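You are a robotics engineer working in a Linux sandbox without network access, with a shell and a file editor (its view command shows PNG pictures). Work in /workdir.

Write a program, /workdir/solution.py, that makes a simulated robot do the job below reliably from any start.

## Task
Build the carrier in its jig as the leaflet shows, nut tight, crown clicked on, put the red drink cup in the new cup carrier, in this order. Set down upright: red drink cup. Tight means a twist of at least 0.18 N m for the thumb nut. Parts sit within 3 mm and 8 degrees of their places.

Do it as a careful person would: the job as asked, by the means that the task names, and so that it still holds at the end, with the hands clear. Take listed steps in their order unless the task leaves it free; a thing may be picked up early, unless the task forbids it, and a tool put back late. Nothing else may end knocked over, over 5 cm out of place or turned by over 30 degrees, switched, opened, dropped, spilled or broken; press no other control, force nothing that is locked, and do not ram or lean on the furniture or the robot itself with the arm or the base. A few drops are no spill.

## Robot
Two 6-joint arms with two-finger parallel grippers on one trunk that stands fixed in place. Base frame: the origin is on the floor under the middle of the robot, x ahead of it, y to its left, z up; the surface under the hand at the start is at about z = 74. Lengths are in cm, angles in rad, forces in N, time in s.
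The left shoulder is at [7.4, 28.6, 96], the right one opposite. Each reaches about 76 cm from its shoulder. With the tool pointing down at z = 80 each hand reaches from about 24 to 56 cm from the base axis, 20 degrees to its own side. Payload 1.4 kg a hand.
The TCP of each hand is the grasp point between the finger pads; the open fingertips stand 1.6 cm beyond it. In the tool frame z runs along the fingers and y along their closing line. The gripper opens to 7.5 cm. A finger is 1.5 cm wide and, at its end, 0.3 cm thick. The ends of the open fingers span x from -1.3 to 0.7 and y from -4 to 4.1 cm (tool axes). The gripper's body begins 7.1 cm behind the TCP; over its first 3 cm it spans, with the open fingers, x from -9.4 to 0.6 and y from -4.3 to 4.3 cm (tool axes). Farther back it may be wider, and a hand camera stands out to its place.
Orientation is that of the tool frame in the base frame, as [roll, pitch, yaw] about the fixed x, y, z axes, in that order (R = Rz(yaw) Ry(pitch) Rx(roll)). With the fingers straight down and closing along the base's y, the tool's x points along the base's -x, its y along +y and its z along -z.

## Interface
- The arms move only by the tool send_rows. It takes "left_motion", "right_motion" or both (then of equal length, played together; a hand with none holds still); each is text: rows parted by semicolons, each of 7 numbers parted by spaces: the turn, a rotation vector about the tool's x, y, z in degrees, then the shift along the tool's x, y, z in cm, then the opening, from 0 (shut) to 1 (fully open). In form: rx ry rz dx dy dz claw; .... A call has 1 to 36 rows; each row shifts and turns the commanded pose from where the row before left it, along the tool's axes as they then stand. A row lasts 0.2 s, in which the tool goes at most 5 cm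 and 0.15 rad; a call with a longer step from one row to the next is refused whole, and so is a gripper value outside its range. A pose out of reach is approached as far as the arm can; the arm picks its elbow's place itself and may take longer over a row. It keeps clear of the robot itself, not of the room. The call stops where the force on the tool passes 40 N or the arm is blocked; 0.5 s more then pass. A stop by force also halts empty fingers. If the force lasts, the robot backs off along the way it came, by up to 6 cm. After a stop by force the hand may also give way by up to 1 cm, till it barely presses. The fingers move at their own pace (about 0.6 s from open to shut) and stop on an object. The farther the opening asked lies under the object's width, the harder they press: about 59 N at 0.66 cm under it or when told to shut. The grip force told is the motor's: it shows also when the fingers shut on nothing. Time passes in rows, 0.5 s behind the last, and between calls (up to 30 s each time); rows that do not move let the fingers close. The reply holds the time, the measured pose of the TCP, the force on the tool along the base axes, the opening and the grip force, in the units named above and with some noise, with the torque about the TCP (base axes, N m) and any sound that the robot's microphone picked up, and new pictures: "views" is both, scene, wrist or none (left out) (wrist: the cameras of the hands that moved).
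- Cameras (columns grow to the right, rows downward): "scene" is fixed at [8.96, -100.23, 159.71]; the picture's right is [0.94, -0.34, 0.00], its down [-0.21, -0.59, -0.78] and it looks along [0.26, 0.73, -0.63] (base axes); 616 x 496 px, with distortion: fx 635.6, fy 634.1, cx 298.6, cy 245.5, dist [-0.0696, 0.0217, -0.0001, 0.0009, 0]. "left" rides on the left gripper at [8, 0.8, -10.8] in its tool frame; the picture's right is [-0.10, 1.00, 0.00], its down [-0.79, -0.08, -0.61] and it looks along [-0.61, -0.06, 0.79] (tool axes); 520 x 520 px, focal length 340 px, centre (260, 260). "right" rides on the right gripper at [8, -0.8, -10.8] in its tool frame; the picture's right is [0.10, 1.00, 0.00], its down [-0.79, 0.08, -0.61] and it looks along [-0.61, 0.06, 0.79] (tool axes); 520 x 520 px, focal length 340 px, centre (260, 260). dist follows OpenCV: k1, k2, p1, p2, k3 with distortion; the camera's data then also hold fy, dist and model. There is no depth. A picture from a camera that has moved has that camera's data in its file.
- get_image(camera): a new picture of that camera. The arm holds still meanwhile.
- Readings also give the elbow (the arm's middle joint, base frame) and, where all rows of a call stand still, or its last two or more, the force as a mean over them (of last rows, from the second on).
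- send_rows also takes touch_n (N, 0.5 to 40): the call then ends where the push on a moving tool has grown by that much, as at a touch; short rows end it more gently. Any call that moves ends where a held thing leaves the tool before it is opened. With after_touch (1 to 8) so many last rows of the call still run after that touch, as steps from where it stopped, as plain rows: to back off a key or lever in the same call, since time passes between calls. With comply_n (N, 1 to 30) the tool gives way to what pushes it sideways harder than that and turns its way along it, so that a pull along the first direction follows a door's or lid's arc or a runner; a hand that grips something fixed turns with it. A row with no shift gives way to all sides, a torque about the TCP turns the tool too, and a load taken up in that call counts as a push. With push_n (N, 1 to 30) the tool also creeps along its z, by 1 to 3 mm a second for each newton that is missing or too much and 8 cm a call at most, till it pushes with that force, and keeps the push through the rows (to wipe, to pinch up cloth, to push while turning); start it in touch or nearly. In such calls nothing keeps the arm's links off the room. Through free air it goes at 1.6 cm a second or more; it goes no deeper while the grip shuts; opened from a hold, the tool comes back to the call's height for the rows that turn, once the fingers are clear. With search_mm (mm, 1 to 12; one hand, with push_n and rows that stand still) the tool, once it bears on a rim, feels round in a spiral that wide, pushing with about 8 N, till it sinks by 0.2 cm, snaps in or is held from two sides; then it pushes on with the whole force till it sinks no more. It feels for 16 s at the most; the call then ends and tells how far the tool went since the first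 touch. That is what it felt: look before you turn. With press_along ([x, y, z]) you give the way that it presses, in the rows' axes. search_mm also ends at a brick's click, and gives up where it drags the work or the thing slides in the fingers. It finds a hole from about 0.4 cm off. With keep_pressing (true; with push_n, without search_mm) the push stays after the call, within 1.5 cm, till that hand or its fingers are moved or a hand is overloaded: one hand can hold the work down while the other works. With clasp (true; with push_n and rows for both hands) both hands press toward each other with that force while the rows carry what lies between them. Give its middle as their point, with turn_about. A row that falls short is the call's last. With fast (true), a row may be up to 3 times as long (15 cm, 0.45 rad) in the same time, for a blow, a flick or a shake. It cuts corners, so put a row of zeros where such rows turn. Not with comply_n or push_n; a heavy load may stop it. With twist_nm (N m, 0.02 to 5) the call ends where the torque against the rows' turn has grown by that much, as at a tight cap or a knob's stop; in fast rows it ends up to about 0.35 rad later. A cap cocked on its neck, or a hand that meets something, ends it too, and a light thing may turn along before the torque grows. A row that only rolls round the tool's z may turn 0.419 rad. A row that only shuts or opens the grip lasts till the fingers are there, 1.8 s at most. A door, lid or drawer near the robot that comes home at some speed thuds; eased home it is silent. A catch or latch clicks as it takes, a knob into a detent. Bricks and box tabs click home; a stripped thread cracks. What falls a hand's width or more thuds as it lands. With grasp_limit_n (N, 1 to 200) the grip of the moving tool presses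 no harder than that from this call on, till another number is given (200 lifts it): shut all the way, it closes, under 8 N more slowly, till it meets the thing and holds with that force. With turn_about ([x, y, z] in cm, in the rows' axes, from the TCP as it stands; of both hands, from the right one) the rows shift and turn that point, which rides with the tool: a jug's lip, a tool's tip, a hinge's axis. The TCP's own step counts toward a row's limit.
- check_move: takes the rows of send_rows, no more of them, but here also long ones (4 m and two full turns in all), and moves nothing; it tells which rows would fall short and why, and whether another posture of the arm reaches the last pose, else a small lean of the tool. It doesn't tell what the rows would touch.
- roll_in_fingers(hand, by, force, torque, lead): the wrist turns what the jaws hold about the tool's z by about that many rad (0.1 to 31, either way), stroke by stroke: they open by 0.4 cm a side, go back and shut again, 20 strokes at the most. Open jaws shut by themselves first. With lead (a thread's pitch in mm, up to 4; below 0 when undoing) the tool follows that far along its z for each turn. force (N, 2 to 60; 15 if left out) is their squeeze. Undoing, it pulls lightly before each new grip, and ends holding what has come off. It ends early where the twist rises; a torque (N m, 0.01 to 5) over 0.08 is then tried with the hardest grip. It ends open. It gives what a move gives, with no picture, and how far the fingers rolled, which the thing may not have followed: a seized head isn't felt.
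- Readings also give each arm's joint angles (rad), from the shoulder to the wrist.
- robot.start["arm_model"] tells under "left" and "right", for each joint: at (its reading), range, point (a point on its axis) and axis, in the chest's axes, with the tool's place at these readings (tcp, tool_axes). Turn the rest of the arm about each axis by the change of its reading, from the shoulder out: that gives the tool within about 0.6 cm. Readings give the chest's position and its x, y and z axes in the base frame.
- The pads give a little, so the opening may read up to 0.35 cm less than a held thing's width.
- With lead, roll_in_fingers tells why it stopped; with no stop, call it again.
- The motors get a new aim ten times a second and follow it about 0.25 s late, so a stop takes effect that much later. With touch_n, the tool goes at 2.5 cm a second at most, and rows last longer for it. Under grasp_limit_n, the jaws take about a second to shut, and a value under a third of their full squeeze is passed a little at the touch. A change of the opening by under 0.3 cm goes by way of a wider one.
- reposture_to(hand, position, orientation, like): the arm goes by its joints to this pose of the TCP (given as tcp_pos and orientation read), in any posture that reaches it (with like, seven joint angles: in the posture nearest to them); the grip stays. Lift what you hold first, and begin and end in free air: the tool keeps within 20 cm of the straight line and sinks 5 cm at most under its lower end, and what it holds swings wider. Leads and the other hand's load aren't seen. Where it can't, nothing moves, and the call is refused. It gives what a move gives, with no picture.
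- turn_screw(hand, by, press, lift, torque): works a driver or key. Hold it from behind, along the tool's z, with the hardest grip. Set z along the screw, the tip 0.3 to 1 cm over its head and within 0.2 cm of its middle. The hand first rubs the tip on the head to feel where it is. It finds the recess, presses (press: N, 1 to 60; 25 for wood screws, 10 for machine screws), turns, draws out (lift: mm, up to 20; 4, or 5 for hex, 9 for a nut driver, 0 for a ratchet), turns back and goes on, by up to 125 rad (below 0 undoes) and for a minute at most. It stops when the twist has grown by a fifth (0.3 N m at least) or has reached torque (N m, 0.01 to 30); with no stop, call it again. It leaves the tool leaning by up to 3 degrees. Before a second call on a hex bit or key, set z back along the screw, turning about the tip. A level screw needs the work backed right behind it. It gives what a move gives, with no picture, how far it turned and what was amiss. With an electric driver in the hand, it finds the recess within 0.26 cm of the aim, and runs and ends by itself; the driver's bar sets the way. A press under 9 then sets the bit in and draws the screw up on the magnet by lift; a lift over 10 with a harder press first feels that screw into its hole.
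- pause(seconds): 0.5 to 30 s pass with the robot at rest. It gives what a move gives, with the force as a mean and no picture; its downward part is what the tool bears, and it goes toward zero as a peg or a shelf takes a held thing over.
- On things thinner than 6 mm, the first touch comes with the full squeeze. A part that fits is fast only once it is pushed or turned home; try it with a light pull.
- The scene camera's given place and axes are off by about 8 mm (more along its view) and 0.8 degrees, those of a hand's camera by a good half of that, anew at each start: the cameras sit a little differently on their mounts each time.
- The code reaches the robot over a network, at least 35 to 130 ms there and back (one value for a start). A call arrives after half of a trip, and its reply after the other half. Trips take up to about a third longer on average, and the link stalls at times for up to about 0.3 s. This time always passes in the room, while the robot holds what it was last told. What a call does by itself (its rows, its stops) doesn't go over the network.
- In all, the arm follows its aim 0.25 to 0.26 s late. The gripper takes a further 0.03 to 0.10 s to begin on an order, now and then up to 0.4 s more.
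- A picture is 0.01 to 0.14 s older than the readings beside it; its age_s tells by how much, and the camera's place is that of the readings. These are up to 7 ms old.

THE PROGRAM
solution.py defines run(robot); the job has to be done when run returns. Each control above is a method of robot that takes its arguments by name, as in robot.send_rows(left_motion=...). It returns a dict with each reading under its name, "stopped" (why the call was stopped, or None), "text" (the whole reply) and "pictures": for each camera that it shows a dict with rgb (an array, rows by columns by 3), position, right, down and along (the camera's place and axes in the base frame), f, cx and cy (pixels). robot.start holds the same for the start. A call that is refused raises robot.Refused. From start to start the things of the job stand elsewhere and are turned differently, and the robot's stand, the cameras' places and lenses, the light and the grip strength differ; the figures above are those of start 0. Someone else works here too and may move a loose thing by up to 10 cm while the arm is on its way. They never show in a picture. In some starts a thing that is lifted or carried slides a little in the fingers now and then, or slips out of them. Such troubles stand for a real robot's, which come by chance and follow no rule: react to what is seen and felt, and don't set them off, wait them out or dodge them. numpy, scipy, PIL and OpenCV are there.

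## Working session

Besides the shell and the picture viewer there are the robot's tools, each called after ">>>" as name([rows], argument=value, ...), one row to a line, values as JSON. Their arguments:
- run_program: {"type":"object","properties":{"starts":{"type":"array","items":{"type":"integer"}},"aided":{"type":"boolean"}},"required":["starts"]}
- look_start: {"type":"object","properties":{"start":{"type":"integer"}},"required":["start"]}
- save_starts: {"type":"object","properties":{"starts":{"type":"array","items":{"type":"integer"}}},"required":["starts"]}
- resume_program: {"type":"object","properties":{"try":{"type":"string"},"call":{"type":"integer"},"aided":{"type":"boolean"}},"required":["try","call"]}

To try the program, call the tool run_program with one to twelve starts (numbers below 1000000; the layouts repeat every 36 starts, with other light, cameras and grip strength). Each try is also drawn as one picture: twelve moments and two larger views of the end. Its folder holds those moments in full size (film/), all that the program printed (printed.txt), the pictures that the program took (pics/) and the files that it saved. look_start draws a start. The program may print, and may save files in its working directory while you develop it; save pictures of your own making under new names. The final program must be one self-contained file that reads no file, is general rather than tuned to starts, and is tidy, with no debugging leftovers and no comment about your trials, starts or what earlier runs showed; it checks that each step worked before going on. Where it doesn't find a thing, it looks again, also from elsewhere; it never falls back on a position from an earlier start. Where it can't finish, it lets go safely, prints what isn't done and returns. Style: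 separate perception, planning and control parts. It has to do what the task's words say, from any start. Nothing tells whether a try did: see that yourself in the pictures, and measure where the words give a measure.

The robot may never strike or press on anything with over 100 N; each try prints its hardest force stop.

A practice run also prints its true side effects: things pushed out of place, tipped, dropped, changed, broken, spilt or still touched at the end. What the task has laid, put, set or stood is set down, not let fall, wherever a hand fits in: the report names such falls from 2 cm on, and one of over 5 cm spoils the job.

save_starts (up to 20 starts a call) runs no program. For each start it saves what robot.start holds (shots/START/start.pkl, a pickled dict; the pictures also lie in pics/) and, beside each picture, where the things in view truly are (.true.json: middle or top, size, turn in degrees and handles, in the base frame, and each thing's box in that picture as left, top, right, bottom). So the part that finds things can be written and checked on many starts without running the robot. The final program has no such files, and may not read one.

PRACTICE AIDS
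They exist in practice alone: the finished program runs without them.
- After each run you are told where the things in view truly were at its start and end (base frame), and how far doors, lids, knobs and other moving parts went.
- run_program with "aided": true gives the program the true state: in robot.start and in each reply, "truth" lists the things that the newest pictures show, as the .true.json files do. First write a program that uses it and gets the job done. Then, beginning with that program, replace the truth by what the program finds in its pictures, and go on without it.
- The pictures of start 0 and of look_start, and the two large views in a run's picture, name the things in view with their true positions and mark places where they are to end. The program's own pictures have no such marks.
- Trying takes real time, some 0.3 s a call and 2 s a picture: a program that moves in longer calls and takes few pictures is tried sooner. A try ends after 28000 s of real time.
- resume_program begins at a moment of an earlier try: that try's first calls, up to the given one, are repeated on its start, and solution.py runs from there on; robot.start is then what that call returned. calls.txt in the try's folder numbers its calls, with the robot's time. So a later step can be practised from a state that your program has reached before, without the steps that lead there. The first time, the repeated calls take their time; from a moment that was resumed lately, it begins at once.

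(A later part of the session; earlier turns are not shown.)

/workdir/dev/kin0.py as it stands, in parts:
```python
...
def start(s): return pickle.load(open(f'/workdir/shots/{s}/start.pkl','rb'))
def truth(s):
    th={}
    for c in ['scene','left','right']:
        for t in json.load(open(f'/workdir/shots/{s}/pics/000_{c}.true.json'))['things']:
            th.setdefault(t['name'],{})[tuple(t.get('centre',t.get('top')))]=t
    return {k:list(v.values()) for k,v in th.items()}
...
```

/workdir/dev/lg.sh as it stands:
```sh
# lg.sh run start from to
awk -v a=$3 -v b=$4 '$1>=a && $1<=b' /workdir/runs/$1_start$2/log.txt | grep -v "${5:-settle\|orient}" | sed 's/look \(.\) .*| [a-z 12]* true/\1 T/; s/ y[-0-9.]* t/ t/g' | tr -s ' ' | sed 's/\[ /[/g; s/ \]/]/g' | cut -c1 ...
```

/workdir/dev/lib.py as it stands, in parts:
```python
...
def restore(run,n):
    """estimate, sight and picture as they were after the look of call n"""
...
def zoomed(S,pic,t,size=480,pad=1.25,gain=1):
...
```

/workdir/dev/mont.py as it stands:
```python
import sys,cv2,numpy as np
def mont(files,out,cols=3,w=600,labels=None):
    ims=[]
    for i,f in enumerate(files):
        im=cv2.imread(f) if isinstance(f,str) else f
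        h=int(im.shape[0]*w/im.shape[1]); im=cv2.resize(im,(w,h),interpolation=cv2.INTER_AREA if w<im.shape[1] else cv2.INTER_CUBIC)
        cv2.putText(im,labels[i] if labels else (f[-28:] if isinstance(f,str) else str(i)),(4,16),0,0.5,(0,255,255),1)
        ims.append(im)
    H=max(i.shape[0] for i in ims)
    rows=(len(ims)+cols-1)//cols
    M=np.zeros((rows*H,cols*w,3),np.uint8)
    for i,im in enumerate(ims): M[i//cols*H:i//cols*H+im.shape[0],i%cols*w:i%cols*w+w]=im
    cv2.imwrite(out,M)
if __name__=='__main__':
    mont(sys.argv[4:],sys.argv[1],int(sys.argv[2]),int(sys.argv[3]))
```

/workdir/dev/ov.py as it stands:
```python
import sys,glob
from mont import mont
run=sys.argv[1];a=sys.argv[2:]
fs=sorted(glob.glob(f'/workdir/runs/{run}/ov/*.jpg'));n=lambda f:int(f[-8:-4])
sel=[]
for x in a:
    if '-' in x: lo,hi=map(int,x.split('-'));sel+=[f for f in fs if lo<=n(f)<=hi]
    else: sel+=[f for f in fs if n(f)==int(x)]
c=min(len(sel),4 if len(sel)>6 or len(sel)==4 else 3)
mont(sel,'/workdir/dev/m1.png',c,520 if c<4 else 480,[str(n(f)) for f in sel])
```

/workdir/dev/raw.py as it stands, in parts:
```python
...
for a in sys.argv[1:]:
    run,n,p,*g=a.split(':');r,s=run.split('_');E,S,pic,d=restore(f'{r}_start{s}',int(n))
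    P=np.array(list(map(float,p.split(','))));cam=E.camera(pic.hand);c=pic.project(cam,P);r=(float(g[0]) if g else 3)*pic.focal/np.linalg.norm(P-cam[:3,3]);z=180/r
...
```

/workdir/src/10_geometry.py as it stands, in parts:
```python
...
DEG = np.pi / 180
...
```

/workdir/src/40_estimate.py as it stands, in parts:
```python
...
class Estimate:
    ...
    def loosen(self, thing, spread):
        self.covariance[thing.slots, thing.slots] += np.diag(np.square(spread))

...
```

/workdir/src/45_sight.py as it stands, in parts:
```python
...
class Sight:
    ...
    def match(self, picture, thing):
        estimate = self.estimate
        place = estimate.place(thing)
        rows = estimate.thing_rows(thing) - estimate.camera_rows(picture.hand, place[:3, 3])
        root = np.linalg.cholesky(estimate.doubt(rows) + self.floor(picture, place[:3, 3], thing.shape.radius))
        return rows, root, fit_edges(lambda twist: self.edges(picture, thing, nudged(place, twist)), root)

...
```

```bash
cd /workdir/dev; bash lg.sh 021 18 38 100 "creep\|orient" | head -42; echo; bash lg.sh 021 18 147 151;  echo; grep -h -A1 review ../runs/021_start3/log.txt | sed -n 1,16p | cut -c1-170 | tr -s ' '
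```

```text
 38 l T [4.9 30.1 4.7] t2 est [4.58 30.45 4.81] t0.5
 40 l T [0.9 -0.7 8.2] t1 est [0.61 -0.59 8.31] t0.4
 42 l T [0.5 -0.2 5.] t2 est [0.28 -0.14 5.07] t0.8
 42 ===== over sole clock 88 real 88
 44 l T [0.8 0.1 4.5] t2 est [0.58 0.19 4.52] t0.7
 48 hover [0.44 -0.38 7.39] [4.2 -3.2 -1.4]
 50 l T [1. 0. 4.1] t1 est [0.76 0.05 4.18] t0.1
 50 pressed [-0.47 0.44 4.29] [-1.6 -0.7 5.9]
 52 l T [0.8 0.1 4.2] t2 est [0.64 0.15 4.33] t0.6
 56 hover [0.16 0.82 8.21] [1.9 -2.4 -0.4]
 58 l T [1.1 0.1 4.2] t1 est [0.85 0.12 4.22] t0.2
 58 pressed [0.62 1.22 4.68] [-2.2 0.3 5.2]
 60 l T [0.7 0.3 4.3] t2 est [0.53 0.33 4.37] t0.8
 64 hover [1.51 -0.12 6.92] [1.1 -1.1 -1.5]
 66 l T [1.3 -0.1 4.2] t1 est [1.06 -0.09 4.22] t0.6
 66 pressed [2.86 -1.1 4.62] [0.4 -1.2 4.9]
 68 l T [0.8 0.2 4.5] t2 est [0.58 0.28 4.57] t1.2
 72 hover [1.19 -0.27 4.46] [5.9 -5.5 -1.2]
 74 l T [1.3 -0.1 4.1] t0 est [1.11 -0.06 4.2] t0.9
 74 pressed [3.43 -0.82 4.4] [-2.6 1.2 4.7]
 76 l T [0.7 0.3 4.4] t2 est [0.51 0.39 4.45] t1.0
 85 hover [-0.66 -0.61 5.98] [1.1 0.2 0.6]
 87 l T [0.9 -0.1 4.1] t1 est [0.7 -0.04 4.12] t0.8
 87 pressed [-0.7 -0.25 3.63] [-1.1 -1. 8.3]
 89 l T [0.8 -0.1 4.7] t2 est [0.62 -0.08 4.75] t0.5
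 93 hover [0.8 -0.24 5.76] [-2. 0.6 3.6]
 95 l T [1.2 -0.1 4.2] t1 est [0.98 -0.06 4.23] t0.4
 95 pressed [1.89 -0.79 4.79] [-5.5 3.3 4.8]
 97 l T [1.1 0. 5.2] t1 est [0.91 0.03 5.31] t0.6

 149 lost magnet 1
 149 r T [-14. -3.1 3.5] t13 est [-13.97 -3.03 3.58] t12.4
 150 TROUBLE row 6 steps farther than a row can; nothing moved

 95 review [(np.float64(1.83), np.float64(1.0))]
 95 look l sold she mag1 | magnet 1 true [-17.6 33.5 1. ] y155.0 t0 est [-17.78 33.64 1.03] y-0.3 t0.0
 97 review [(np.float64(1.87), np.float64(1.0)), (np.float64(1.45), np.float64(-0.0))]
 97 look l sold mag1 | magnet 1 true [-17.6 33.5 1. ] y155.0 t0 est [-17.78 33.64 1.03] y-0.3 t0.0
--
 106 review [(np.float64(1.78), np.float64(1.0))]
 106 look l sold she mag1 | magnet 1 true [-17.6 33.5 1. ] y155.0 t0 est [-17.74 33.64 1.02] y-0.2 t0.3
 108 review [(np.float64(1.85), np.float64(1.0))]
 108 look l sold mag1 | magnet 1 true [-17.6 33.5 1. ] y155.0 t0 est [-17.75 33.64 1.03] y-0.2 t0.0
--
 117 review [(np.float64(1.82), np.float64(1.0))]
 117 look l sold mag1 | magnet 1 true [-17.6 33.5 1. ] y155.0 t0 est [-17.78 33.62 1.14] y-0.1 t0.1
 119 review [(np.float64(1.85), np.float64(1.0))]
 119 look l mag1 | magnet 1 true [-17.6 33.5 1. ] y155.0 t0 est [-17.75 33.64 1.03] y-0.1 t0.0
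--
 149 review [(np.float64(1.85), np.float64(1.0))]
```

```bash
cd /workdir/dev; python3 - <<'EOF'
from lib import *
ims=[];lab=[]
for s in (26,3,30,8):
    st=kin0.start(s);p=st['pictures']['scene'];im=p['rgb'][...,::-1].copy();j=np.array(kin0.truth(s)['carrier jig'][0]['centre'])
    R=np.array([p['right'],p['down'],p['along']]);K=np.array([[p['f'],0,p['cx']],[0,p.get('fy',p['f']),p['cy']],[0,0,1]])
    pr=lambda P:cv2.projectPoints(((np.array(P,float)-p['position'])@R.T),np.zeros(3),np.zeros(3),K,np.array(p['dist'],float))[0][:,0]
    for dx,c in ((-25,(0,0,255)),(-20,(0,255,0))):
        cv2.polylines(im,[pr([(j[0]+dx,j[1]+y,74) for y in np.linspace(-70,70,30)]).astype(np.int32)],False,c,1)
    for dy in (-60,60): cv2.polylines(im,[pr([(j[0]+x,j[1]+dy,74) for x in np.linspace(-25,40,30)]).astype(np.int32)],False,(255,0,0),1)
    ims.append(im);lab.append(f'{s} {j[:2]}')
mont(ims,'/workdir/dev/m1.png',2,616,lab)
A=[]
for s in range(36):
    tr=kin0.truth(s);j=np.array(tr['carrier jig'][0]['centre'])
    A+=[np.array(x['centre'])-j for k,v in tr.items() for x in v if 'leaflet' not in k]
A=np.array(A);print(A.min(0),A.max(0))
print([np.round(np.array(kin0.truth(s)['carrier leaflet'][0]['centre'])-kin0.truth(s)['carrier jig'][0]['centre']) for s in range(36) if 'carrier leaflet' in kin0.truth(s)][:8])
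EOF
```

```text
Traceback (most recent call last):
  File "<stdin>", line 15, in <module>
KeyError: 'centre'
```

View /workdir/dev/m1.png

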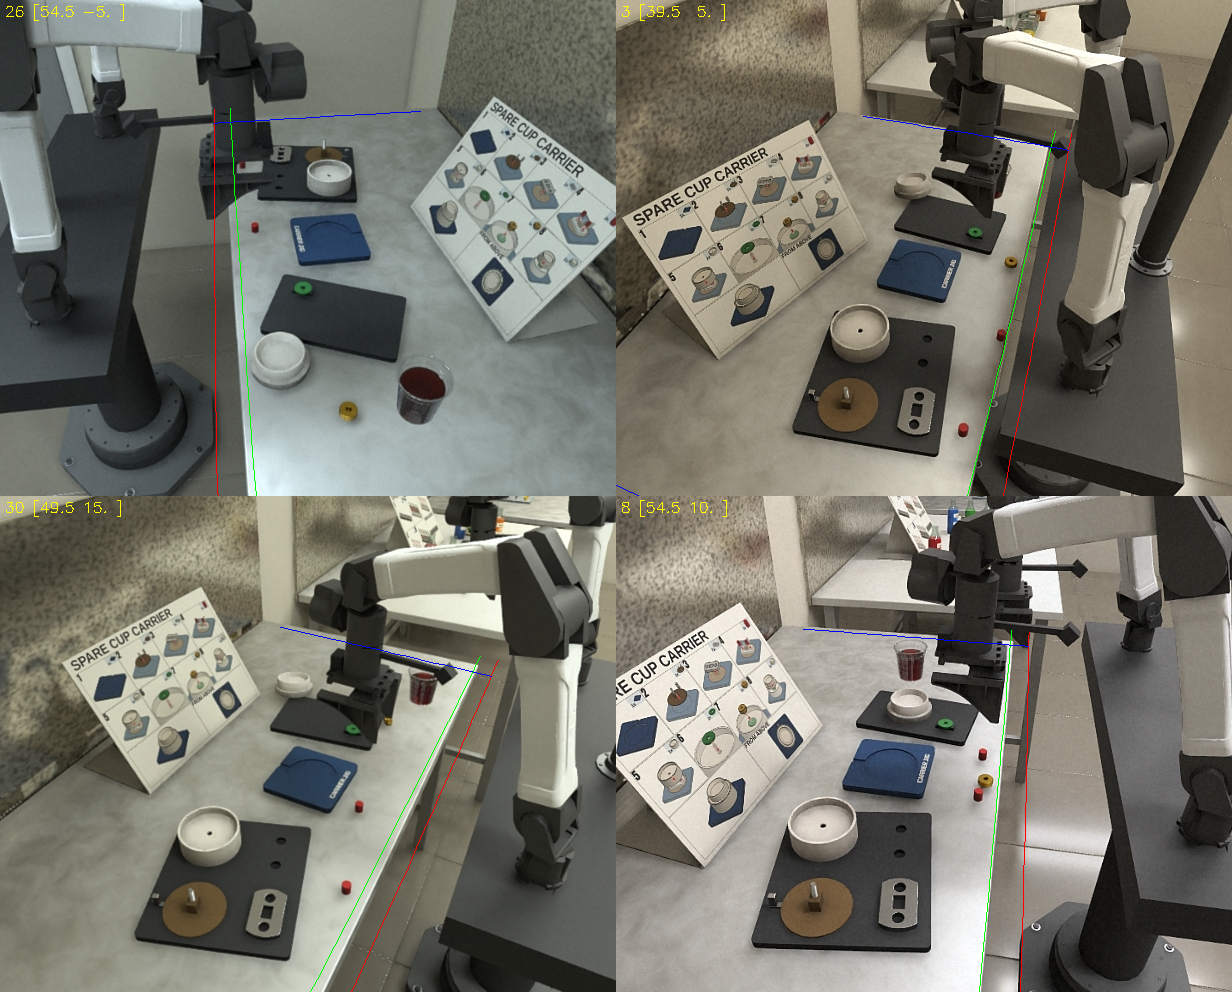

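```bash
cd /workdir/dev; grep -E "^ *(40|42|44|50|58|87|97) .*look" ../runs/021_start18/log.txt | tr -s ' ' | cut -c1-150; grep -E "^ *(9[5-9]|10[0-1]) " ../runs/021_start3/log.txt | tr -s ' '| cut -c1-100;  python3 ov.py 021_start18 40 42 50 87
```

```text
 40 look l jig sold crod sol she | sole true [ 0.9 -0.7 8.2] y-1.0 t1 est [ 0.61 -0.59 8.31] y-0.4 t0.4
 42 look l jig sold crod sol she | sole true [ 0.5 -0.2 5. ] y-1.0 t2 est [ 0.28 -0.14 5.07] y-0.3 t0.8
 44 look l jig sold crod sol | sole true [0.8 0.1 4.5] y0.0 t2 est [0.58 0.19 4.52] y-0.2 t0.7
 50 look l jig sold crod sol | sole true [1. 0. 4.1] y0.0 t1 est [0.76 0.05 4.18] y-0.0 t0.1
 58 look l jig sold crod sol | sole true [1.1 0.1 4.2] y0.0 t1 est [0.85 0.12 4.22] y0.1 t0.2
 87 look l jig sold crod sol | sole true [ 0.9 -0.1 4.1] y0.0 t1 est [ 0.7 -0.04 4.12] y0.2 t0.8
 97 look l jig sold crod sol she | sole true [1.1 0. 5.2] y0.0 t1 est [0.91 0.03 5.31] y-0.0 t0.6
 95 review [(np.float64(1.83), np.float64(1.0))]
 95 look l sold she mag1 | magnet 1 true [-17.6 33.5 1. ] y155.0 t0 est [-17.78 33.64 1.03] y-0.3 t0
 97 review [(np.float64(1.87), np.float64(1.0)), (np.float64(1.45), np.float64(-0.0))]
 97 look l sold mag1 | magnet 1 true [-17.6 33.5 1. ] y155.0 t0 est [-17.78 33.64 1.03] y-0.3 t0.0
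 99 look l -mag1 | magnet 1 true [-17.6 33.5 1. ] y155.0 t0 est [-17.78 33.64 1.03] y-0.3 t0.0
 100 look l -mag1 | magnet 1 true [-17.6 33.5 1. ] y155.0 t0 est [-17.78 33.64 1.03] y-0.3 t0.0
 100 TROUBLE the magnet 1 is not as it was
```

View /workdir/dev/m1.png

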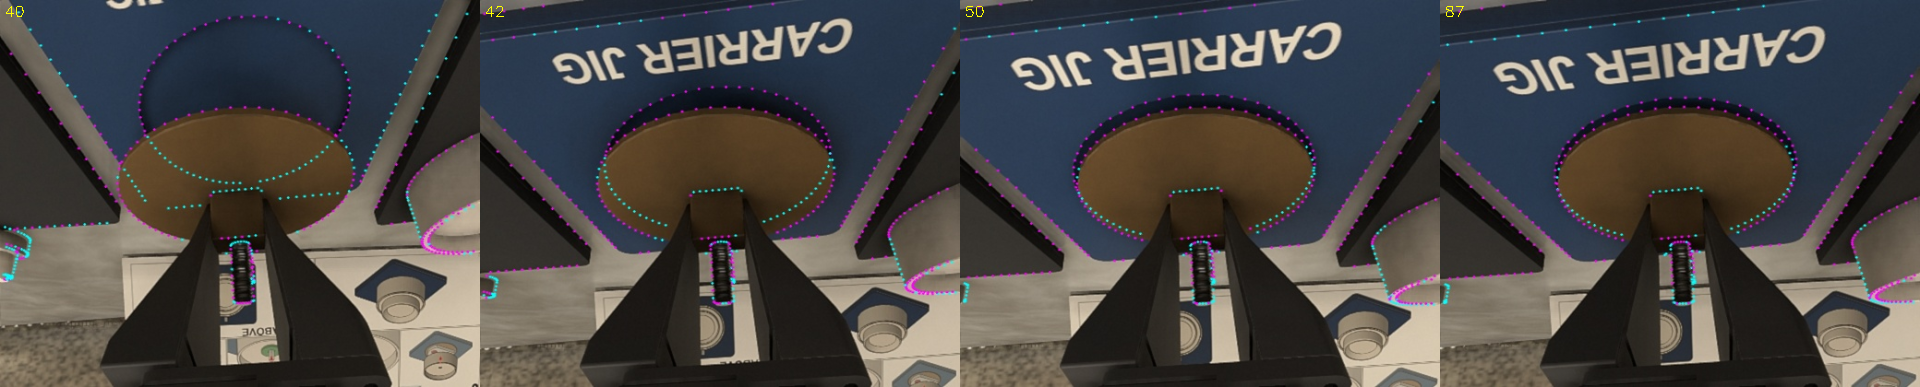

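```bash
cd /workdir/dev; cat > why.py <<'EOF'
from lib import *
ims=[];lab=[]
for a in sys.argv[1:]:
    run,n,name=a.split(':');r,s=run.split('_');run=f'{r}_start{s}';n=int(n);E,S,pic,d=restore(run,n);t=E[name.replace('_',' ')]
    if t.pose is None: t.pose=t.last
    rows,root,fit=S.match(pic,t);o='None' if fit is None else f'sup {fit.support:.2f} share {fit.share:.2f} surp {fit.surprise:.0f}'
    ims.append(zoomed(S,pic,t,pad=1.8));lab.append(a)
    E.loosen(t,[1.5*DEG]*3+[.2]*3);rows,root,fit=S.match(pic,t);print(a,o,'| wide','None' if fit is None else f'sup {fit.support:.2f} surp {fit.surprise:.0f} {fit.twist[3:]}')
mont(ims,'/workdir/dev/m1.png',min(4,len(ims)),400,lab)
EOF
grep -E "^ *(34[89]|35[01]) .*look" ../runs/021_start18/log.txt | cut -c1-50;grep -E "^ *(14[5-9]|19[7-9]|20[0-6]) .*look" ../runs/021_start18/log.txt | cut -c1-50; python3 why.py 021_3:99:magnet_1 021_3:111:magnet_1 021_18:351:magnet_2 021_18:149:magnet_1 021_18:202:magnet_1 021_18:206:washer 021_30:96:magnet_1 021_30:584:crown
```

```text
 348   look r sold mag2 | magnet 2 true [-16.9  19
 350   look r sold -mag2 | magnet 2 true [-14.5  2
 351   look r sold -mag2 | magnet 2 true [-14.5  2
 145   look r jig sold crod sol she bal -mag1 mag2
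 149   look r sol mag1 mag2 was | sole true [-14. 
 199   look r jig crod sol she | sole true [0.8 0.
 202   look l -jig sold crod sol she bal mag1 mag2
 204   look l -jig crod sol she bal mag1 mag2 -was
 206   look l -jig sold crod sol bal mag1 mag2 | b
021_3:99:magnet_1 sup 0.38 share 1.00 surp 0 | wide sup 0.38 surp 0 [-0.02  0.01 -0.05]
021_3:111:magnet_1 sup 0.28 share 1.00 surp 1 | wide sup 0.28 surp 0 [-0.04  0.06  0.04]
021_18:351:magnet_2 sup 0.00 share 1.00 surp 0 | wide sup 0.00 surp 0 [0. 0. 0.]
021_18:149:magnet_1 sup 1.00 share 0.50 surp 1 | wide sup 1.00 surp 1 [-0.01  0.04 -0.04]
021_18:202:magnet_1 sup 0.95 share 1.00 surp 4 | wide sup 0.95 surp 4 [-0.08 -0.64 -0.2 ]
021_18:206:washer sup 0.50 share 1.00 surp 39 | wide sup 0.53 surp 6 [-0.11  0.05 -0.31]
021_30:96:magnet_1 sup 0.45 share 0.53 surp 0 | wide sup 0.44 surp 0 [-0.04 -0.01 -0.03]
021_30:584:crown sup 0.76 share 0.74 surp 0 | wide sup 0.76 surp 0 [ 0.02 -0.   -0.02]
```

View /workdir/dev/m1.png

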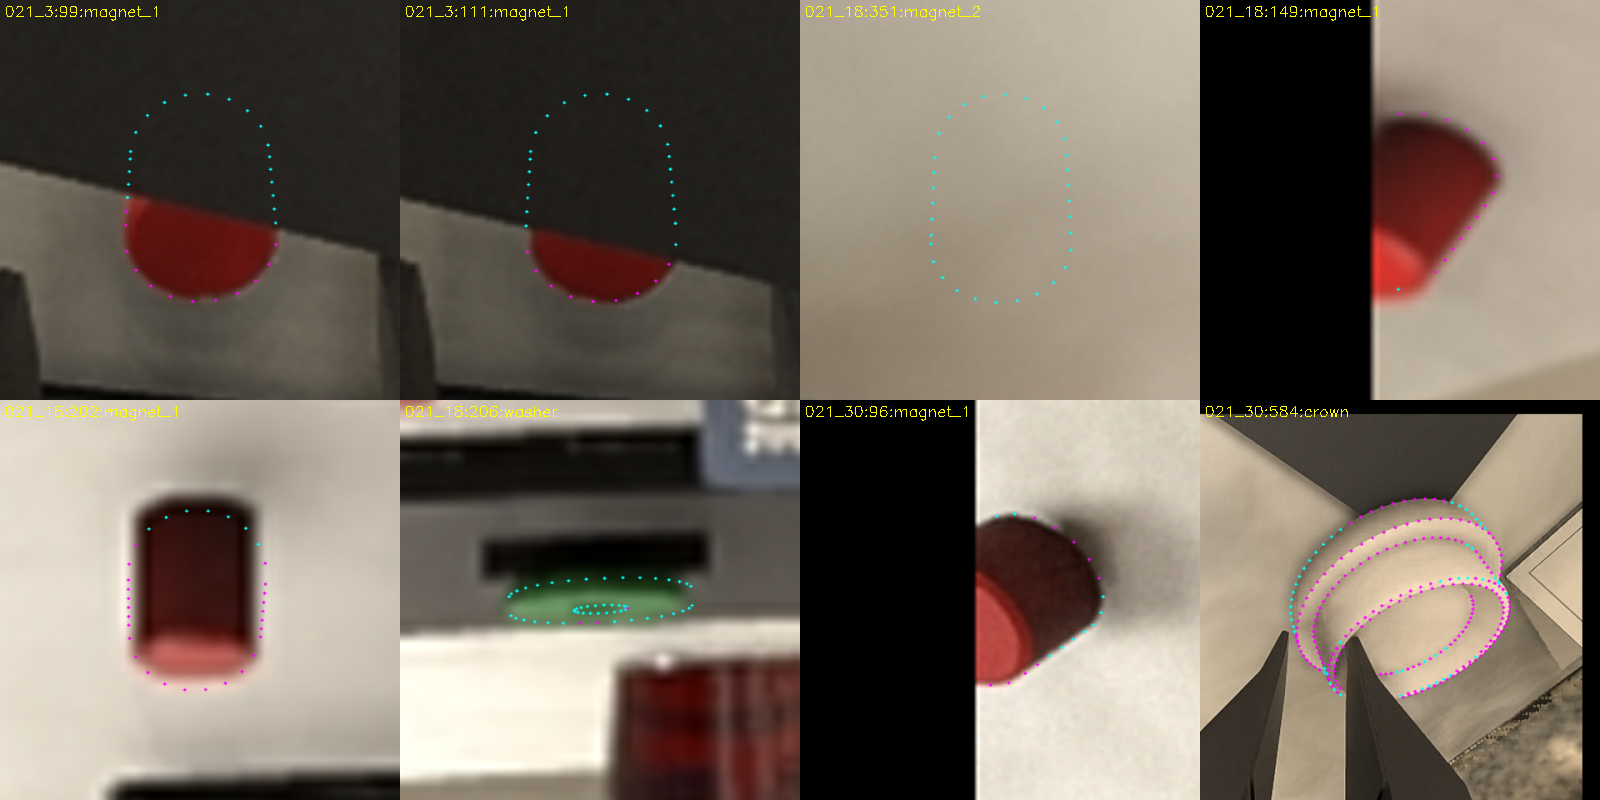

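```bash
cd /workdir; ls; ls src dev; wc src/*; cat src/10_geometry.py src/20_parts.py
```

```text
dev
pics
runs
shots
solution.py
src
start0
dev:
SAVE
__pycache__
a.txt
b.txt
build.py
c_ballast.png
c_crown.png
c_cup.png
c_jig.png
c_magnet.png
c_nut.png
c_shell.png
c_sole.png
c_washer.png
cal1.pkl
cal1.py
cal2.pkl
cal2.py
cal3.py
cal4.py
cal_nut.py
calib.py
cfg.json
ex.py
exp_control.py
fing.py
fit0.py
hooks.py
joints.py
kin0.py
lg.sh
lib.py
m1.png
m2.png
mont.py
ov.py
raw.py
scr
shape0.pkl
shape0.py
shape1.py
shape2.py
shapes_p.py
src_017
sub.py
sum.sh
t_att.py
t_flip.py
t_near.py
t_orient.py
t_plan.py
t_stat.py
t_survey.py
tab.py
why.py
zo.py
zoom.py

src:
10_geometry.py
20_parts.py
30_vision.py
40_estimate.py
45_sight.py
50_plan.py
60_arm.py
70_job.py
   182    940   7210 src/10_geometry.py
   207   1269  10906 src/20_parts.py
   235   1502  12328 src/30_vision.py
   185    873   8141 src/40_estimate.py
   311   2111  18462 src/45_sight.py
   307   2397  17858 src/50_plan.py
   166    904   8323 src/60_arm.py
   479   2526  23051 src/70_job.py
  2072  12522 106279 total
import contextlib
import itertools
from dataclasses import dataclass

import cv2
import numpy as np
from scipy.spatial.transform import Rotation

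# ======================================================================================
# Geometry (cm, rad; a pose is a 4 x 4 matrix)
# ======================================================================================

HANDS = ("left", "right")
X, Y, Z = np.eye(3)
DEG = np.pi / 180
DOWN = np.diag([-1.0, 1.0, -1.0])


def skew(v):
    return np.array([[0, -v[2], v[1]], [v[2], 0, -v[0]], [-v[1], v[0], 0]])


def rot(v):
    """Rotation matrix of a rotation vector."""
    angle = np.sqrt(v[0] * v[0] + v[1] * v[1] + v[2] * v[2])
    if angle < 1e-12:
        return np.eye(3)
    k = skew(np.asarray(v) / angle)
    return np.eye(3) + np.sin(angle) * k + (1 - np.cos(angle)) * k @ k


def rotvec(matrix):
    return Rotation.from_matrix(matrix[..., :3, :3]).as_rotvec()


def pose(position=(0, 0, 0), turn=None):
    result = np.eye(4)
    result[:3, 3] = position
    if turn is not None:
        result[:3, :3] = turn
    return result


def inverse(t):
    return pose(-t[:3, :3].T @ t[:3, 3], t[:3, :3].T)


def apply(t, points):
    """Points moved by a pose; by a stack of poses, a stack of them."""
    return np.asarray(points) @ np.swapaxes(t[..., :3, :3], -1, -2) + (t[:3, 3] if t.ndim == 2 else t[:, None, :3, 3])


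def shifted(t, shift):
    result = t.copy()
    result[..., :3, 3] += shift
    return result


def spun(t, angle):
    """The pose turned about its own z."""
    return t @ pose(turn=rot(angle * Z))


def nudged(t, twist):
    """The pose turned about its own origin by twist[:3] and shifted by twist[3:]."""
    return pose(t[:3, 3] + twist[3:], rot(twist[:3]) @ t[:3, :3])


def twist_between(a, b):
    return np.r_[rotvec(b[:3, :3] @ a[:3, :3].T), b[:3, 3] - a[:3, 3]]


def unit(v):
    return v / np.maximum(np.linalg.norm(v, axis=-1, keepdims=True), 1e-9)


def heading(t):
    return np.arctan2(t[1, 0], t[0, 0])


def lean(t):
    """Angle between a pose's z and the vertical."""
    return np.arccos(np.clip(t[2, 2], -1, 1))


def wrap(angle, period=2 * np.pi):
    return (angle + period / 2) % period - period / 2


def gap(a, b):
    """Level distance between two poses."""
    return np.hypot(*(a[:2, 3] - b[:2, 3]))


def pointing(yaw, pitch=0.0):
    """Tool axes: fingers down, swung toward the heading yaw by pitch."""
    return rot(yaw * Z) @ rot(-pitch * Y) @ DOWN


class Kinematics:
    """One arm: a turntable, three parallel hinges, then the wrist's yaw and roll."""

    JOINTS = [0, 1, 3, 4, 5, 6]
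    SQUARE = np.array([0, 0, np.pi / 2, np.pi / 2, np.pi / 2, 0])
    BALLS = np.array([(9.4, 0, -10.8, 1.3), (0, 0, 0, 3.6), (-7.7, 3.8, -6.6, 3.3), (-7.7, -3.8, -6.6, 3.3),
                      (-2.2, 2.5, -5, 4.8), (-2.2, -2.5, -5, 4.8)])

    def __init__(self, start, hand):
        model, chest = start["arm_model"][hand], np.array(start["chest position"])
        self.zero = np.array(model["at"])[self.JOINTS]
        self.low, self.high = np.array(model["range"])[self.JOINTS].T
        self.points = np.array(model["point"])[self.JOINTS] + chest
        self.axes = unit(np.array(model["axis"])[self.JOINTS])
        self.twists = [np.vstack([np.c_[skew(axis), np.cross(point, axis)], np.zeros(4)])
                       for axis, point in zip(self.axes, self.points)]
        axes = Rotation.from_matrix(np.array(model["tool_axes"]).T).as_matrix()
        self.tool = pose(model["tcp"] + chest, axes)
        tool, axes, points = self.chain(self.SQUARE)
        self.base = points[0] * [1, 1, 0]
        self.signs = np.sign([axes[0, 2], 1, 1, 1, axes[4, 0], axes[5, 2]])
        wrist = np.array([points[5, 0], points[5, 1], points[4, 2]])
        self.wrist = apply(inverse(tool), wrist)
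        plane = lambda v: v[0] + 1j * v[2]
        self.shoulder = plane(points[1] - self.base)
        self.upper, self.fore = plane(points[2] - points[1]), plane(points[3] - points[2])
        self.neck = plane(wrist - points[3])

    def links(self, q):
        """How each link is moved, from the turntable out, at one set of joint angles or a stack of them."""
        moves = [np.eye(4)]
        for twist, angle in zip(self.twists, np.moveaxis(q - self.zero, -1, 0)[..., None, None]):
            moves.append(moves[-1] @ (np.eye(4) + np.sin(angle) * twist + (1 - np.cos(angle)) * (twist @ twist)))
        return moves[1:]

    def forward(self, q):
        return self.links(q)[-1] @ self.tool

    def chain(self, q):
        """The tool's pose, and the direction and a point of each joint's axis."""
        moves = self.links(q)
        return (moves[-1] @ self.tool, np.array([move[:3, :3] @ axis for move, axis in zip(moves, self.axes)]),
                np.array([apply(move, point) for move, point in zip(moves, self.points)]))

    def jacobian(self, q, point=None):
        """Turn and shift (of the TCP, or of a point that rides with it) per joint angle."""
        tool, axes, points = self.chain(q)
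        point = tool[:3, 3] if point is None else point
        return np.vstack([axes.T, np.cross(axes, point - points).T])

    def solve(self, poses):
        """Joint angles for one pose or a stack of them; nan where it is too far."""
        turn = poses[..., :3, :3]
        wrist = poses[..., :3, 3] + turn @ self.wrist - self.base
        swing = np.arctan2(wrist[..., 1], wrist[..., 0])
        cos, sin = np.cos(swing)[..., None], np.sin(swing)[..., None]
        turn = turn @ DOWN
        ahead, across = cos * turn[..., 0, :] + sin * turn[..., 1, :], cos * turn[..., 1, :] - sin * turn[..., 0, :]
        pitch = np.arctan2(ahead[..., 2], turn[..., 2, 2])
        yaw = -np.arcsin(np.clip(across[..., 2], -1, 1))
        roll = np.arctan2(across[..., 0], across[..., 1])
        span = np.hypot(wrist[..., 0], wrist[..., 1]) + 1j * wrist[..., 2]
        span = span - self.shoulder - self.neck * np.exp(-1j * pitch)
        a, b = abs(self.upper), abs(self.fore)
        with np.errstate(invalid="ignore"):
            bend = np.arccos((abs(span) ** 2 - a * a - b * b) / (2 * a * b))
            elbow = bend + np.angle(self.fore / self.upper)
            shoulder = -np.angle(span / (self.upper + self.fore * np.exp(-1j * elbow)))
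        angles = np.stack([swing, shoulder, elbow, pitch - shoulder - elbow, yaw, roll], -1)
        return self.SQUARE + angles * self.signs

    def room(self, q):
        """Angle left to the nearest joint limit; a stretched elbow counts as a limit."""
        low = np.maximum(self.low, [-1.7, -1.0, 0.36, -9, 0.6, -9])
        high = np.minimum(self.high, [1.7, 9, 2.7, 9, 2.54, 9])
        return np.nan_to_num(np.minimum(q - low, high - q).min(-1), nan=-1.0)

    def body_gap(self, tools):
        """How far the gripper stays from the robot's own deck and this arm's pedestal."""
        balls = apply(tools, self.BALLS[:, :3])
        deck = np.hypot(np.maximum(balls[..., 0] - 16.0, 0), np.maximum(abs(balls[..., 2] - 83.4) - 1.7, 0))
        pedestal = np.linalg.norm((balls - self.base)[..., :2], axis=-1) - 5.7 + np.maximum(balls[..., 2] - 103, 0)
        return (np.minimum(deck, pedestal) - self.BALLS[:, 3]).min(-1)


# ======================================================================================
# What the parts and the gripper look like
# ======================================================================================

TABLE = 74.0


class Outline:
    """A convex level contour: points on it, their outward normals, and bounding lines."""

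    def __init__(self, points, normals, at, radius=None, corners=()):
        self.points, self.normals, self.at, self.radius = points + at, normals, np.array(at, float), radius
        self.corners = corners
        angles = np.arange(24) * 15 * DEG
        self.sides = np.c_[np.cos(angles), np.sin(angles)]
        self.reach = (self.points @ self.sides.T).max(0)


def circle(radius, at=(0, 0)):
    count = int(np.clip(radius * 20, 20, 72))
    angles = (np.arange(count) + 0.5) * 2 * np.pi / count
    normals = np.c_[np.cos(angles), np.sin(angles)]
    return Outline(radius * normals, normals, at, radius)


def box(length, width, at=(0, 0), corner=0.0):
    points, normals = [], []
    for normal, half, side in (((1, 0), length / 2, width), ((0, 1), width / 2, length)):
        count = int(np.clip(side * 4, 3, 22))
        along = ((np.arange(count) + 0.5) / count - 0.5) * (side - 2 * corner)
        row = half * np.array(normal) + along[:, None] * normal[::-1]
        points += [row, -row]
        normals += [np.tile(normal, (count, 1)), -np.tile(normal, (count, 1))]
    corners = [] if corner else [np.array(signs) * (length, width) / 2 for signs in itertools.product((-1, 1), repeat=2)]
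    return Outline(np.vstack(points), np.vstack(normals).astype(float), at, corners=corners)


def cut_circle(radius, width):
    """A circle with two flats that face along x."""
    arcs, flats = circle(radius), box(width, 2 * np.sqrt(radius ** 2 - width ** 2 / 4))
    on_arc, on_flat = abs(arcs.points[:, 0]) < width / 2, flats.normals[:, 0] != 0
    return Outline(np.vstack([arcs.points[on_arc], flats.points[on_flat]]),
                   np.vstack([arcs.normals[on_arc], flats.normals[on_flat]]), (0, 0))


@dataclass
class Solid:
    """An outline drawn up from one height to another, growing by flare on the way.

    tone tells how its inside differs from what surrounds it in a picture."""
    outline: Outline
    bottom: float
    top: float
    tone: str = None
    holes: tuple = ()
    flare: float = 0.0
    creases: bool = True
    weight: float = 1.0
    clear: bool = False

    def __post_init__(self):
        slope = self.flare / (self.top - self.bottom)
        sides = np.c_[self.outline.sides, np.full(len(self.outline.sides), -slope)]
        self.slope = slope
        self.normals = np.vstack([sides, Z, -Z])
        self.offsets = np.r_[self.outline.reach - slope * self.bottom, self.top, -self.bottom]

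    def depth(self, points):
        """How far points lie inside it (below zero: outside)."""
        depth = (self.offsets - points @ self.normals.T).min(-1)
        for hole in self.holes:
            depth = np.minimum(depth, -(hole.offsets - points @ hole.normals.T)[..., :-2].min(-1)
                               + 9 * (points[..., 2] < hole.bottom - 1e-3))
        return depth

    def span(self, points, rays, margin):
        """Where the lines from points along rays enter and leave it."""
        left, rate = self.offsets + margin - points @ self.normals.T, rays @ self.normals.T
        at = left / np.where(abs(rate) < 1e-9, 1e-9, rate)
        return np.where(rate < 0, at, 0).max(1), np.where(rate >= 0, at, 1e3).min(1)

    def hides(self, points, eye):
        rays = unit(eye - points)
        enter, leave = self.span(points, rays, -0.05)
        length = leave - enter
        for hole in self.holes:
            hole_enter, hole_leave = hole.span(points, rays, 0.03)
            length -= np.maximum(np.minimum(leave, hole_leave) - np.maximum(enter, hole_enter), 0)
        return length > 0.03

    def contours(self, eye):
        """Its edges as seen from eye: (points, tangents, outward directions, tone, weight)."""
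        outline, found = self.outline, []
        for z, up in ((self.bottom, -1), (self.top, 1)):
            points, tangents, side = self.rim(z)
            cap_shows, side_shows = (eye[2] - z) * up > 0, ((eye - points) * side).sum(1) > 0
            profile, crease = side_shows != cap_shows, side_shows & cap_shows & self.creases
            out = side + up * Z
            found.append((points[profile], tangents[profile], out[profile], self.tone, 1.0))
            found.append((points[crease], tangents[crease], out[crease], "any", 0.4))
            for hole in self.holes:
                if cap_shows and hole.bottom <= z <= hole.top and hole.tone:
                    points, tangents, side = hole.rim(z)
                    keep = np.ones(len(points), bool)
                    for other in self.holes:
                        keep &= (other is hole) | (other.depth(points - up * 0.2 * Z) < -0.05)
                    found.append((points[keep], tangents[keep], side[keep], hole.tone, -0.7))
        count = int(np.clip((self.top - self.bottom) * 3.5, 0, 10))
        rises = (np.arange(count) + 0.5) / max(count, 1) * (self.top - self.bottom)
        for corner in outline.corners:
            faces = np.sign(corner) * (eye[:2] - outline.at - corner) > 0
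            if faces[0] != faces[1]:
                points = np.r_[outline.at + corner, self.bottom] + rises[:, None] * Z
                out = np.r_[np.sign(corner), 0]
                found.append((points, np.tile(Z, (count, 1)), np.tile(out, (count, 1)), self.tone, 1.0))
        if outline.radius:
            toward = eye[:2] - outline.at
            cosine = (outline.radius + self.slope * (eye[2] - self.bottom)) / max(np.hypot(*toward), 1e-6)
            for sign in (-1, 1) if abs(cosine) < 0.97 else ():
                out = rot((np.arctan2(toward[1], toward[0]) + sign * np.arccos(cosine)) * Z) @ X
                tangent = Z + self.slope * out
                points = np.r_[outline.at, self.bottom] + outline.radius * out + rises[:, None] * tangent
                found.append((points, np.tile(tangent, (count, 1)), np.tile(out, (count, 1)), self.tone, 1.0))
        return [(*contour[:4], contour[4] * self.weight) for contour in found if self.tone]

    def rim(self, z):
        outline, count = self.outline, len(self.outline.points)
        points = np.c_[outline.points + outline.normals * self.slope * (z - self.bottom), np.full(count, z)]
        tangents = np.c_[-outline.normals[:, 1], outline.normals[:, 0], np.zeros(count)]
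        return points, tangents, np.c_[outline.normals, np.full(count, -self.slope)]


@dataclass
class Shape:
    """A part, with its origin in the middle of its underside. Turned by period it looks the same.

    One that may topple has a waist: the height at which it is held across. Reversible, it has no top side."""
    solids: list
    radius: float
    height: float
    period: float = 0.0
    colour: str = None
    waist: float = None
    reversible: bool = False

    def __post_init__(self):
        self.points = np.vstack([solid.rim(z)[0][::3] for solid in self.solids for z in (solid.bottom, solid.top)])

    @property
    def flat(self):
        """The jig and the boards, on which other things lie."""
        return self.radius > 7


SHAPES = {
    "jig": Shape([Solid(box(15.02, 15.02, corner=1.0), 0.15, 1.5, "blue", (
        Solid(circle(5.2), 1.2, 1.5, "dark"), Solid(box(2.4, 1.05, (6.3, 0)), 1.2, 1.5)))],
        7.5, 1.5, np.pi / 2, "blue"),
    "sole board": Shape([Solid(box(24, 26, corner=0.8), 0, 1.2, "dark", creases=False)], 13, 1.2, np.pi),
    "crown board": Shape([Solid(box(24, 15, corner=0.8), 0, 1.2, "dark", creases=False)], 10, 1.2, np.pi),
    "sole": Shape([Solid(circle(5.04), 0.27, 0.35, "brown", creases=False),
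                   Solid(box(1.57, 2.16), 0.4, 2.63, "any", weight=0.6),
                   Solid(circle(0.4), 2.65, 5.0, "any", creases=False),
                   Solid(box(0.7, 0.8, (5.35, 0)), 0.2, 0.4, "any", creases=False, weight=0.7),
                   Solid(box(0.96, 0.8, (6.15, 0)), 0.2, 2.33, "any", weight=0.6)], 5.0, 5.1, 2 * np.pi, "brown"),
    "ballast": Shape([Solid(cut_circle(4.32, 5.22), 0.05, 0.95, "any", (
        Solid(circle(0.855, (0, 2.62)), 0, 1.0, "any"), Solid(circle(0.855, (0, -2.62)), 0, 1.0, "any"),
        Solid(box(1.74, 2.34), 0, 1.0, "any")))], 4.3, 1.0, np.pi),
    "magnet": Shape([Solid(circle(0.79), 0.1, 1.91, "red", creases=False)], 0.8, 2.0, 0, "red", 1.0, True),
    "shell": Shape([Solid(circle(5.355), 0.1, 4.0, "light", (
        Solid(circle(4.96), 2.5, 4.0, "any"), Solid(circle(4.96), 0, 2.25))),
        Solid(circle(4.96), 2.25, 2.54, "none", (Solid(circle(0.44), 2.25, 2.54, "dark"),), creases=False)], 5.36, 4.0),
    "washer": Shape([Solid(circle(1.6), 0.06, 0.34, "green", (Solid(circle(0.47), 0, 0.4, "any"),), creases=False)],
                    1.6, 0.4, colour="green"),
    "nut": Shape([Solid(circle(0.79), 0, 0.58, "any", (Solid(circle(0.46), 0, 0.5, "any"),), weight=0.8),
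                  Solid(circle(1.365), 0.58, 1.56, "gold", (Solid(circle(0.44), 0.6, 1.6, "any"),), creases=False)],
                 1.35, 1.6, 0, "gold", 1.05),
    "crown": Shape([Solid(circle(4.89), 0.1, 1.42, "light"),
                    Solid(circle(4.13), 1.42, 3.6, "any", (Solid(circle(3.0), 2.6, 3.6, "any", flare=0.78),), flare=-0.1),
                    Solid(circle(3.0), 2.4, 2.6, "any", creases=False, weight=0.6)], 4.89, 3.6),
    "cup": Shape([Solid(circle(2.85), 0.25, 6.0, "dark", flare=0.5, creases=False),
                  Solid(circle(4.12), 8.09, 8.15, "dark", (Solid(circle(3.6), 8, 9),), creases=False, weight=0.7),
                  Solid(circle(3.5), 6.0, 8.1, None, (Solid(circle(3.4), 6.0, 8.1, flare=0.25),), flare=0.35, clear=True)],
                 3.85, 8.2, colour="red"),
}

# The right hand's camera and the contours of its fingers, in tool axes; the left hand is its mirror image.
# A contour runs from the finger's outer base over its tip to its inner base; y counts from the pad.
CAMERA = pose((7.97, -0.78, -10.77), Rotation.from_matrix(np.array(
    [[0.0975, 0.9952, 0.0], [-0.7869, 0.0772, -0.6122], [-0.6093, 0.0596, 0.7907]]).T).as_matrix())
FINGERS = np.array([
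    [(0.57, -2.31, -4.89), (0.54, -0.71, -0.99), (0.43, -0.26, 1.95), (0.46, 0.04, 1.75),
     (-0.57, 0.04, 1.75), (-1.96, 0.01, 0.42), (-4.43, -0.13, -2.67)],
    [(0.61, 2.51, -5.24), (0.57, 0.80, -1.0), (0.41, 0.41, 1.99), (0.48, 0.06, 1.71),
     (-0.56, 0.05, 1.68), (-1.96, 0.05, 0.07), (-4.34, 0.19, -2.75)]])
FULL_OPENING = 7.5


def camera_mount(hand):
    return CAMERA if hand == "right" else np.diag([1, -1, 1, 1]) @ CAMERA @ np.diag([-1, 1, 1, 1])


def finger_contours(hand, width):
    contours = FINGERS + np.array([-1, 1])[:, None, None] * width / 2 * Y
    return contours if hand == "right" else contours * [1, -1, 1]
```

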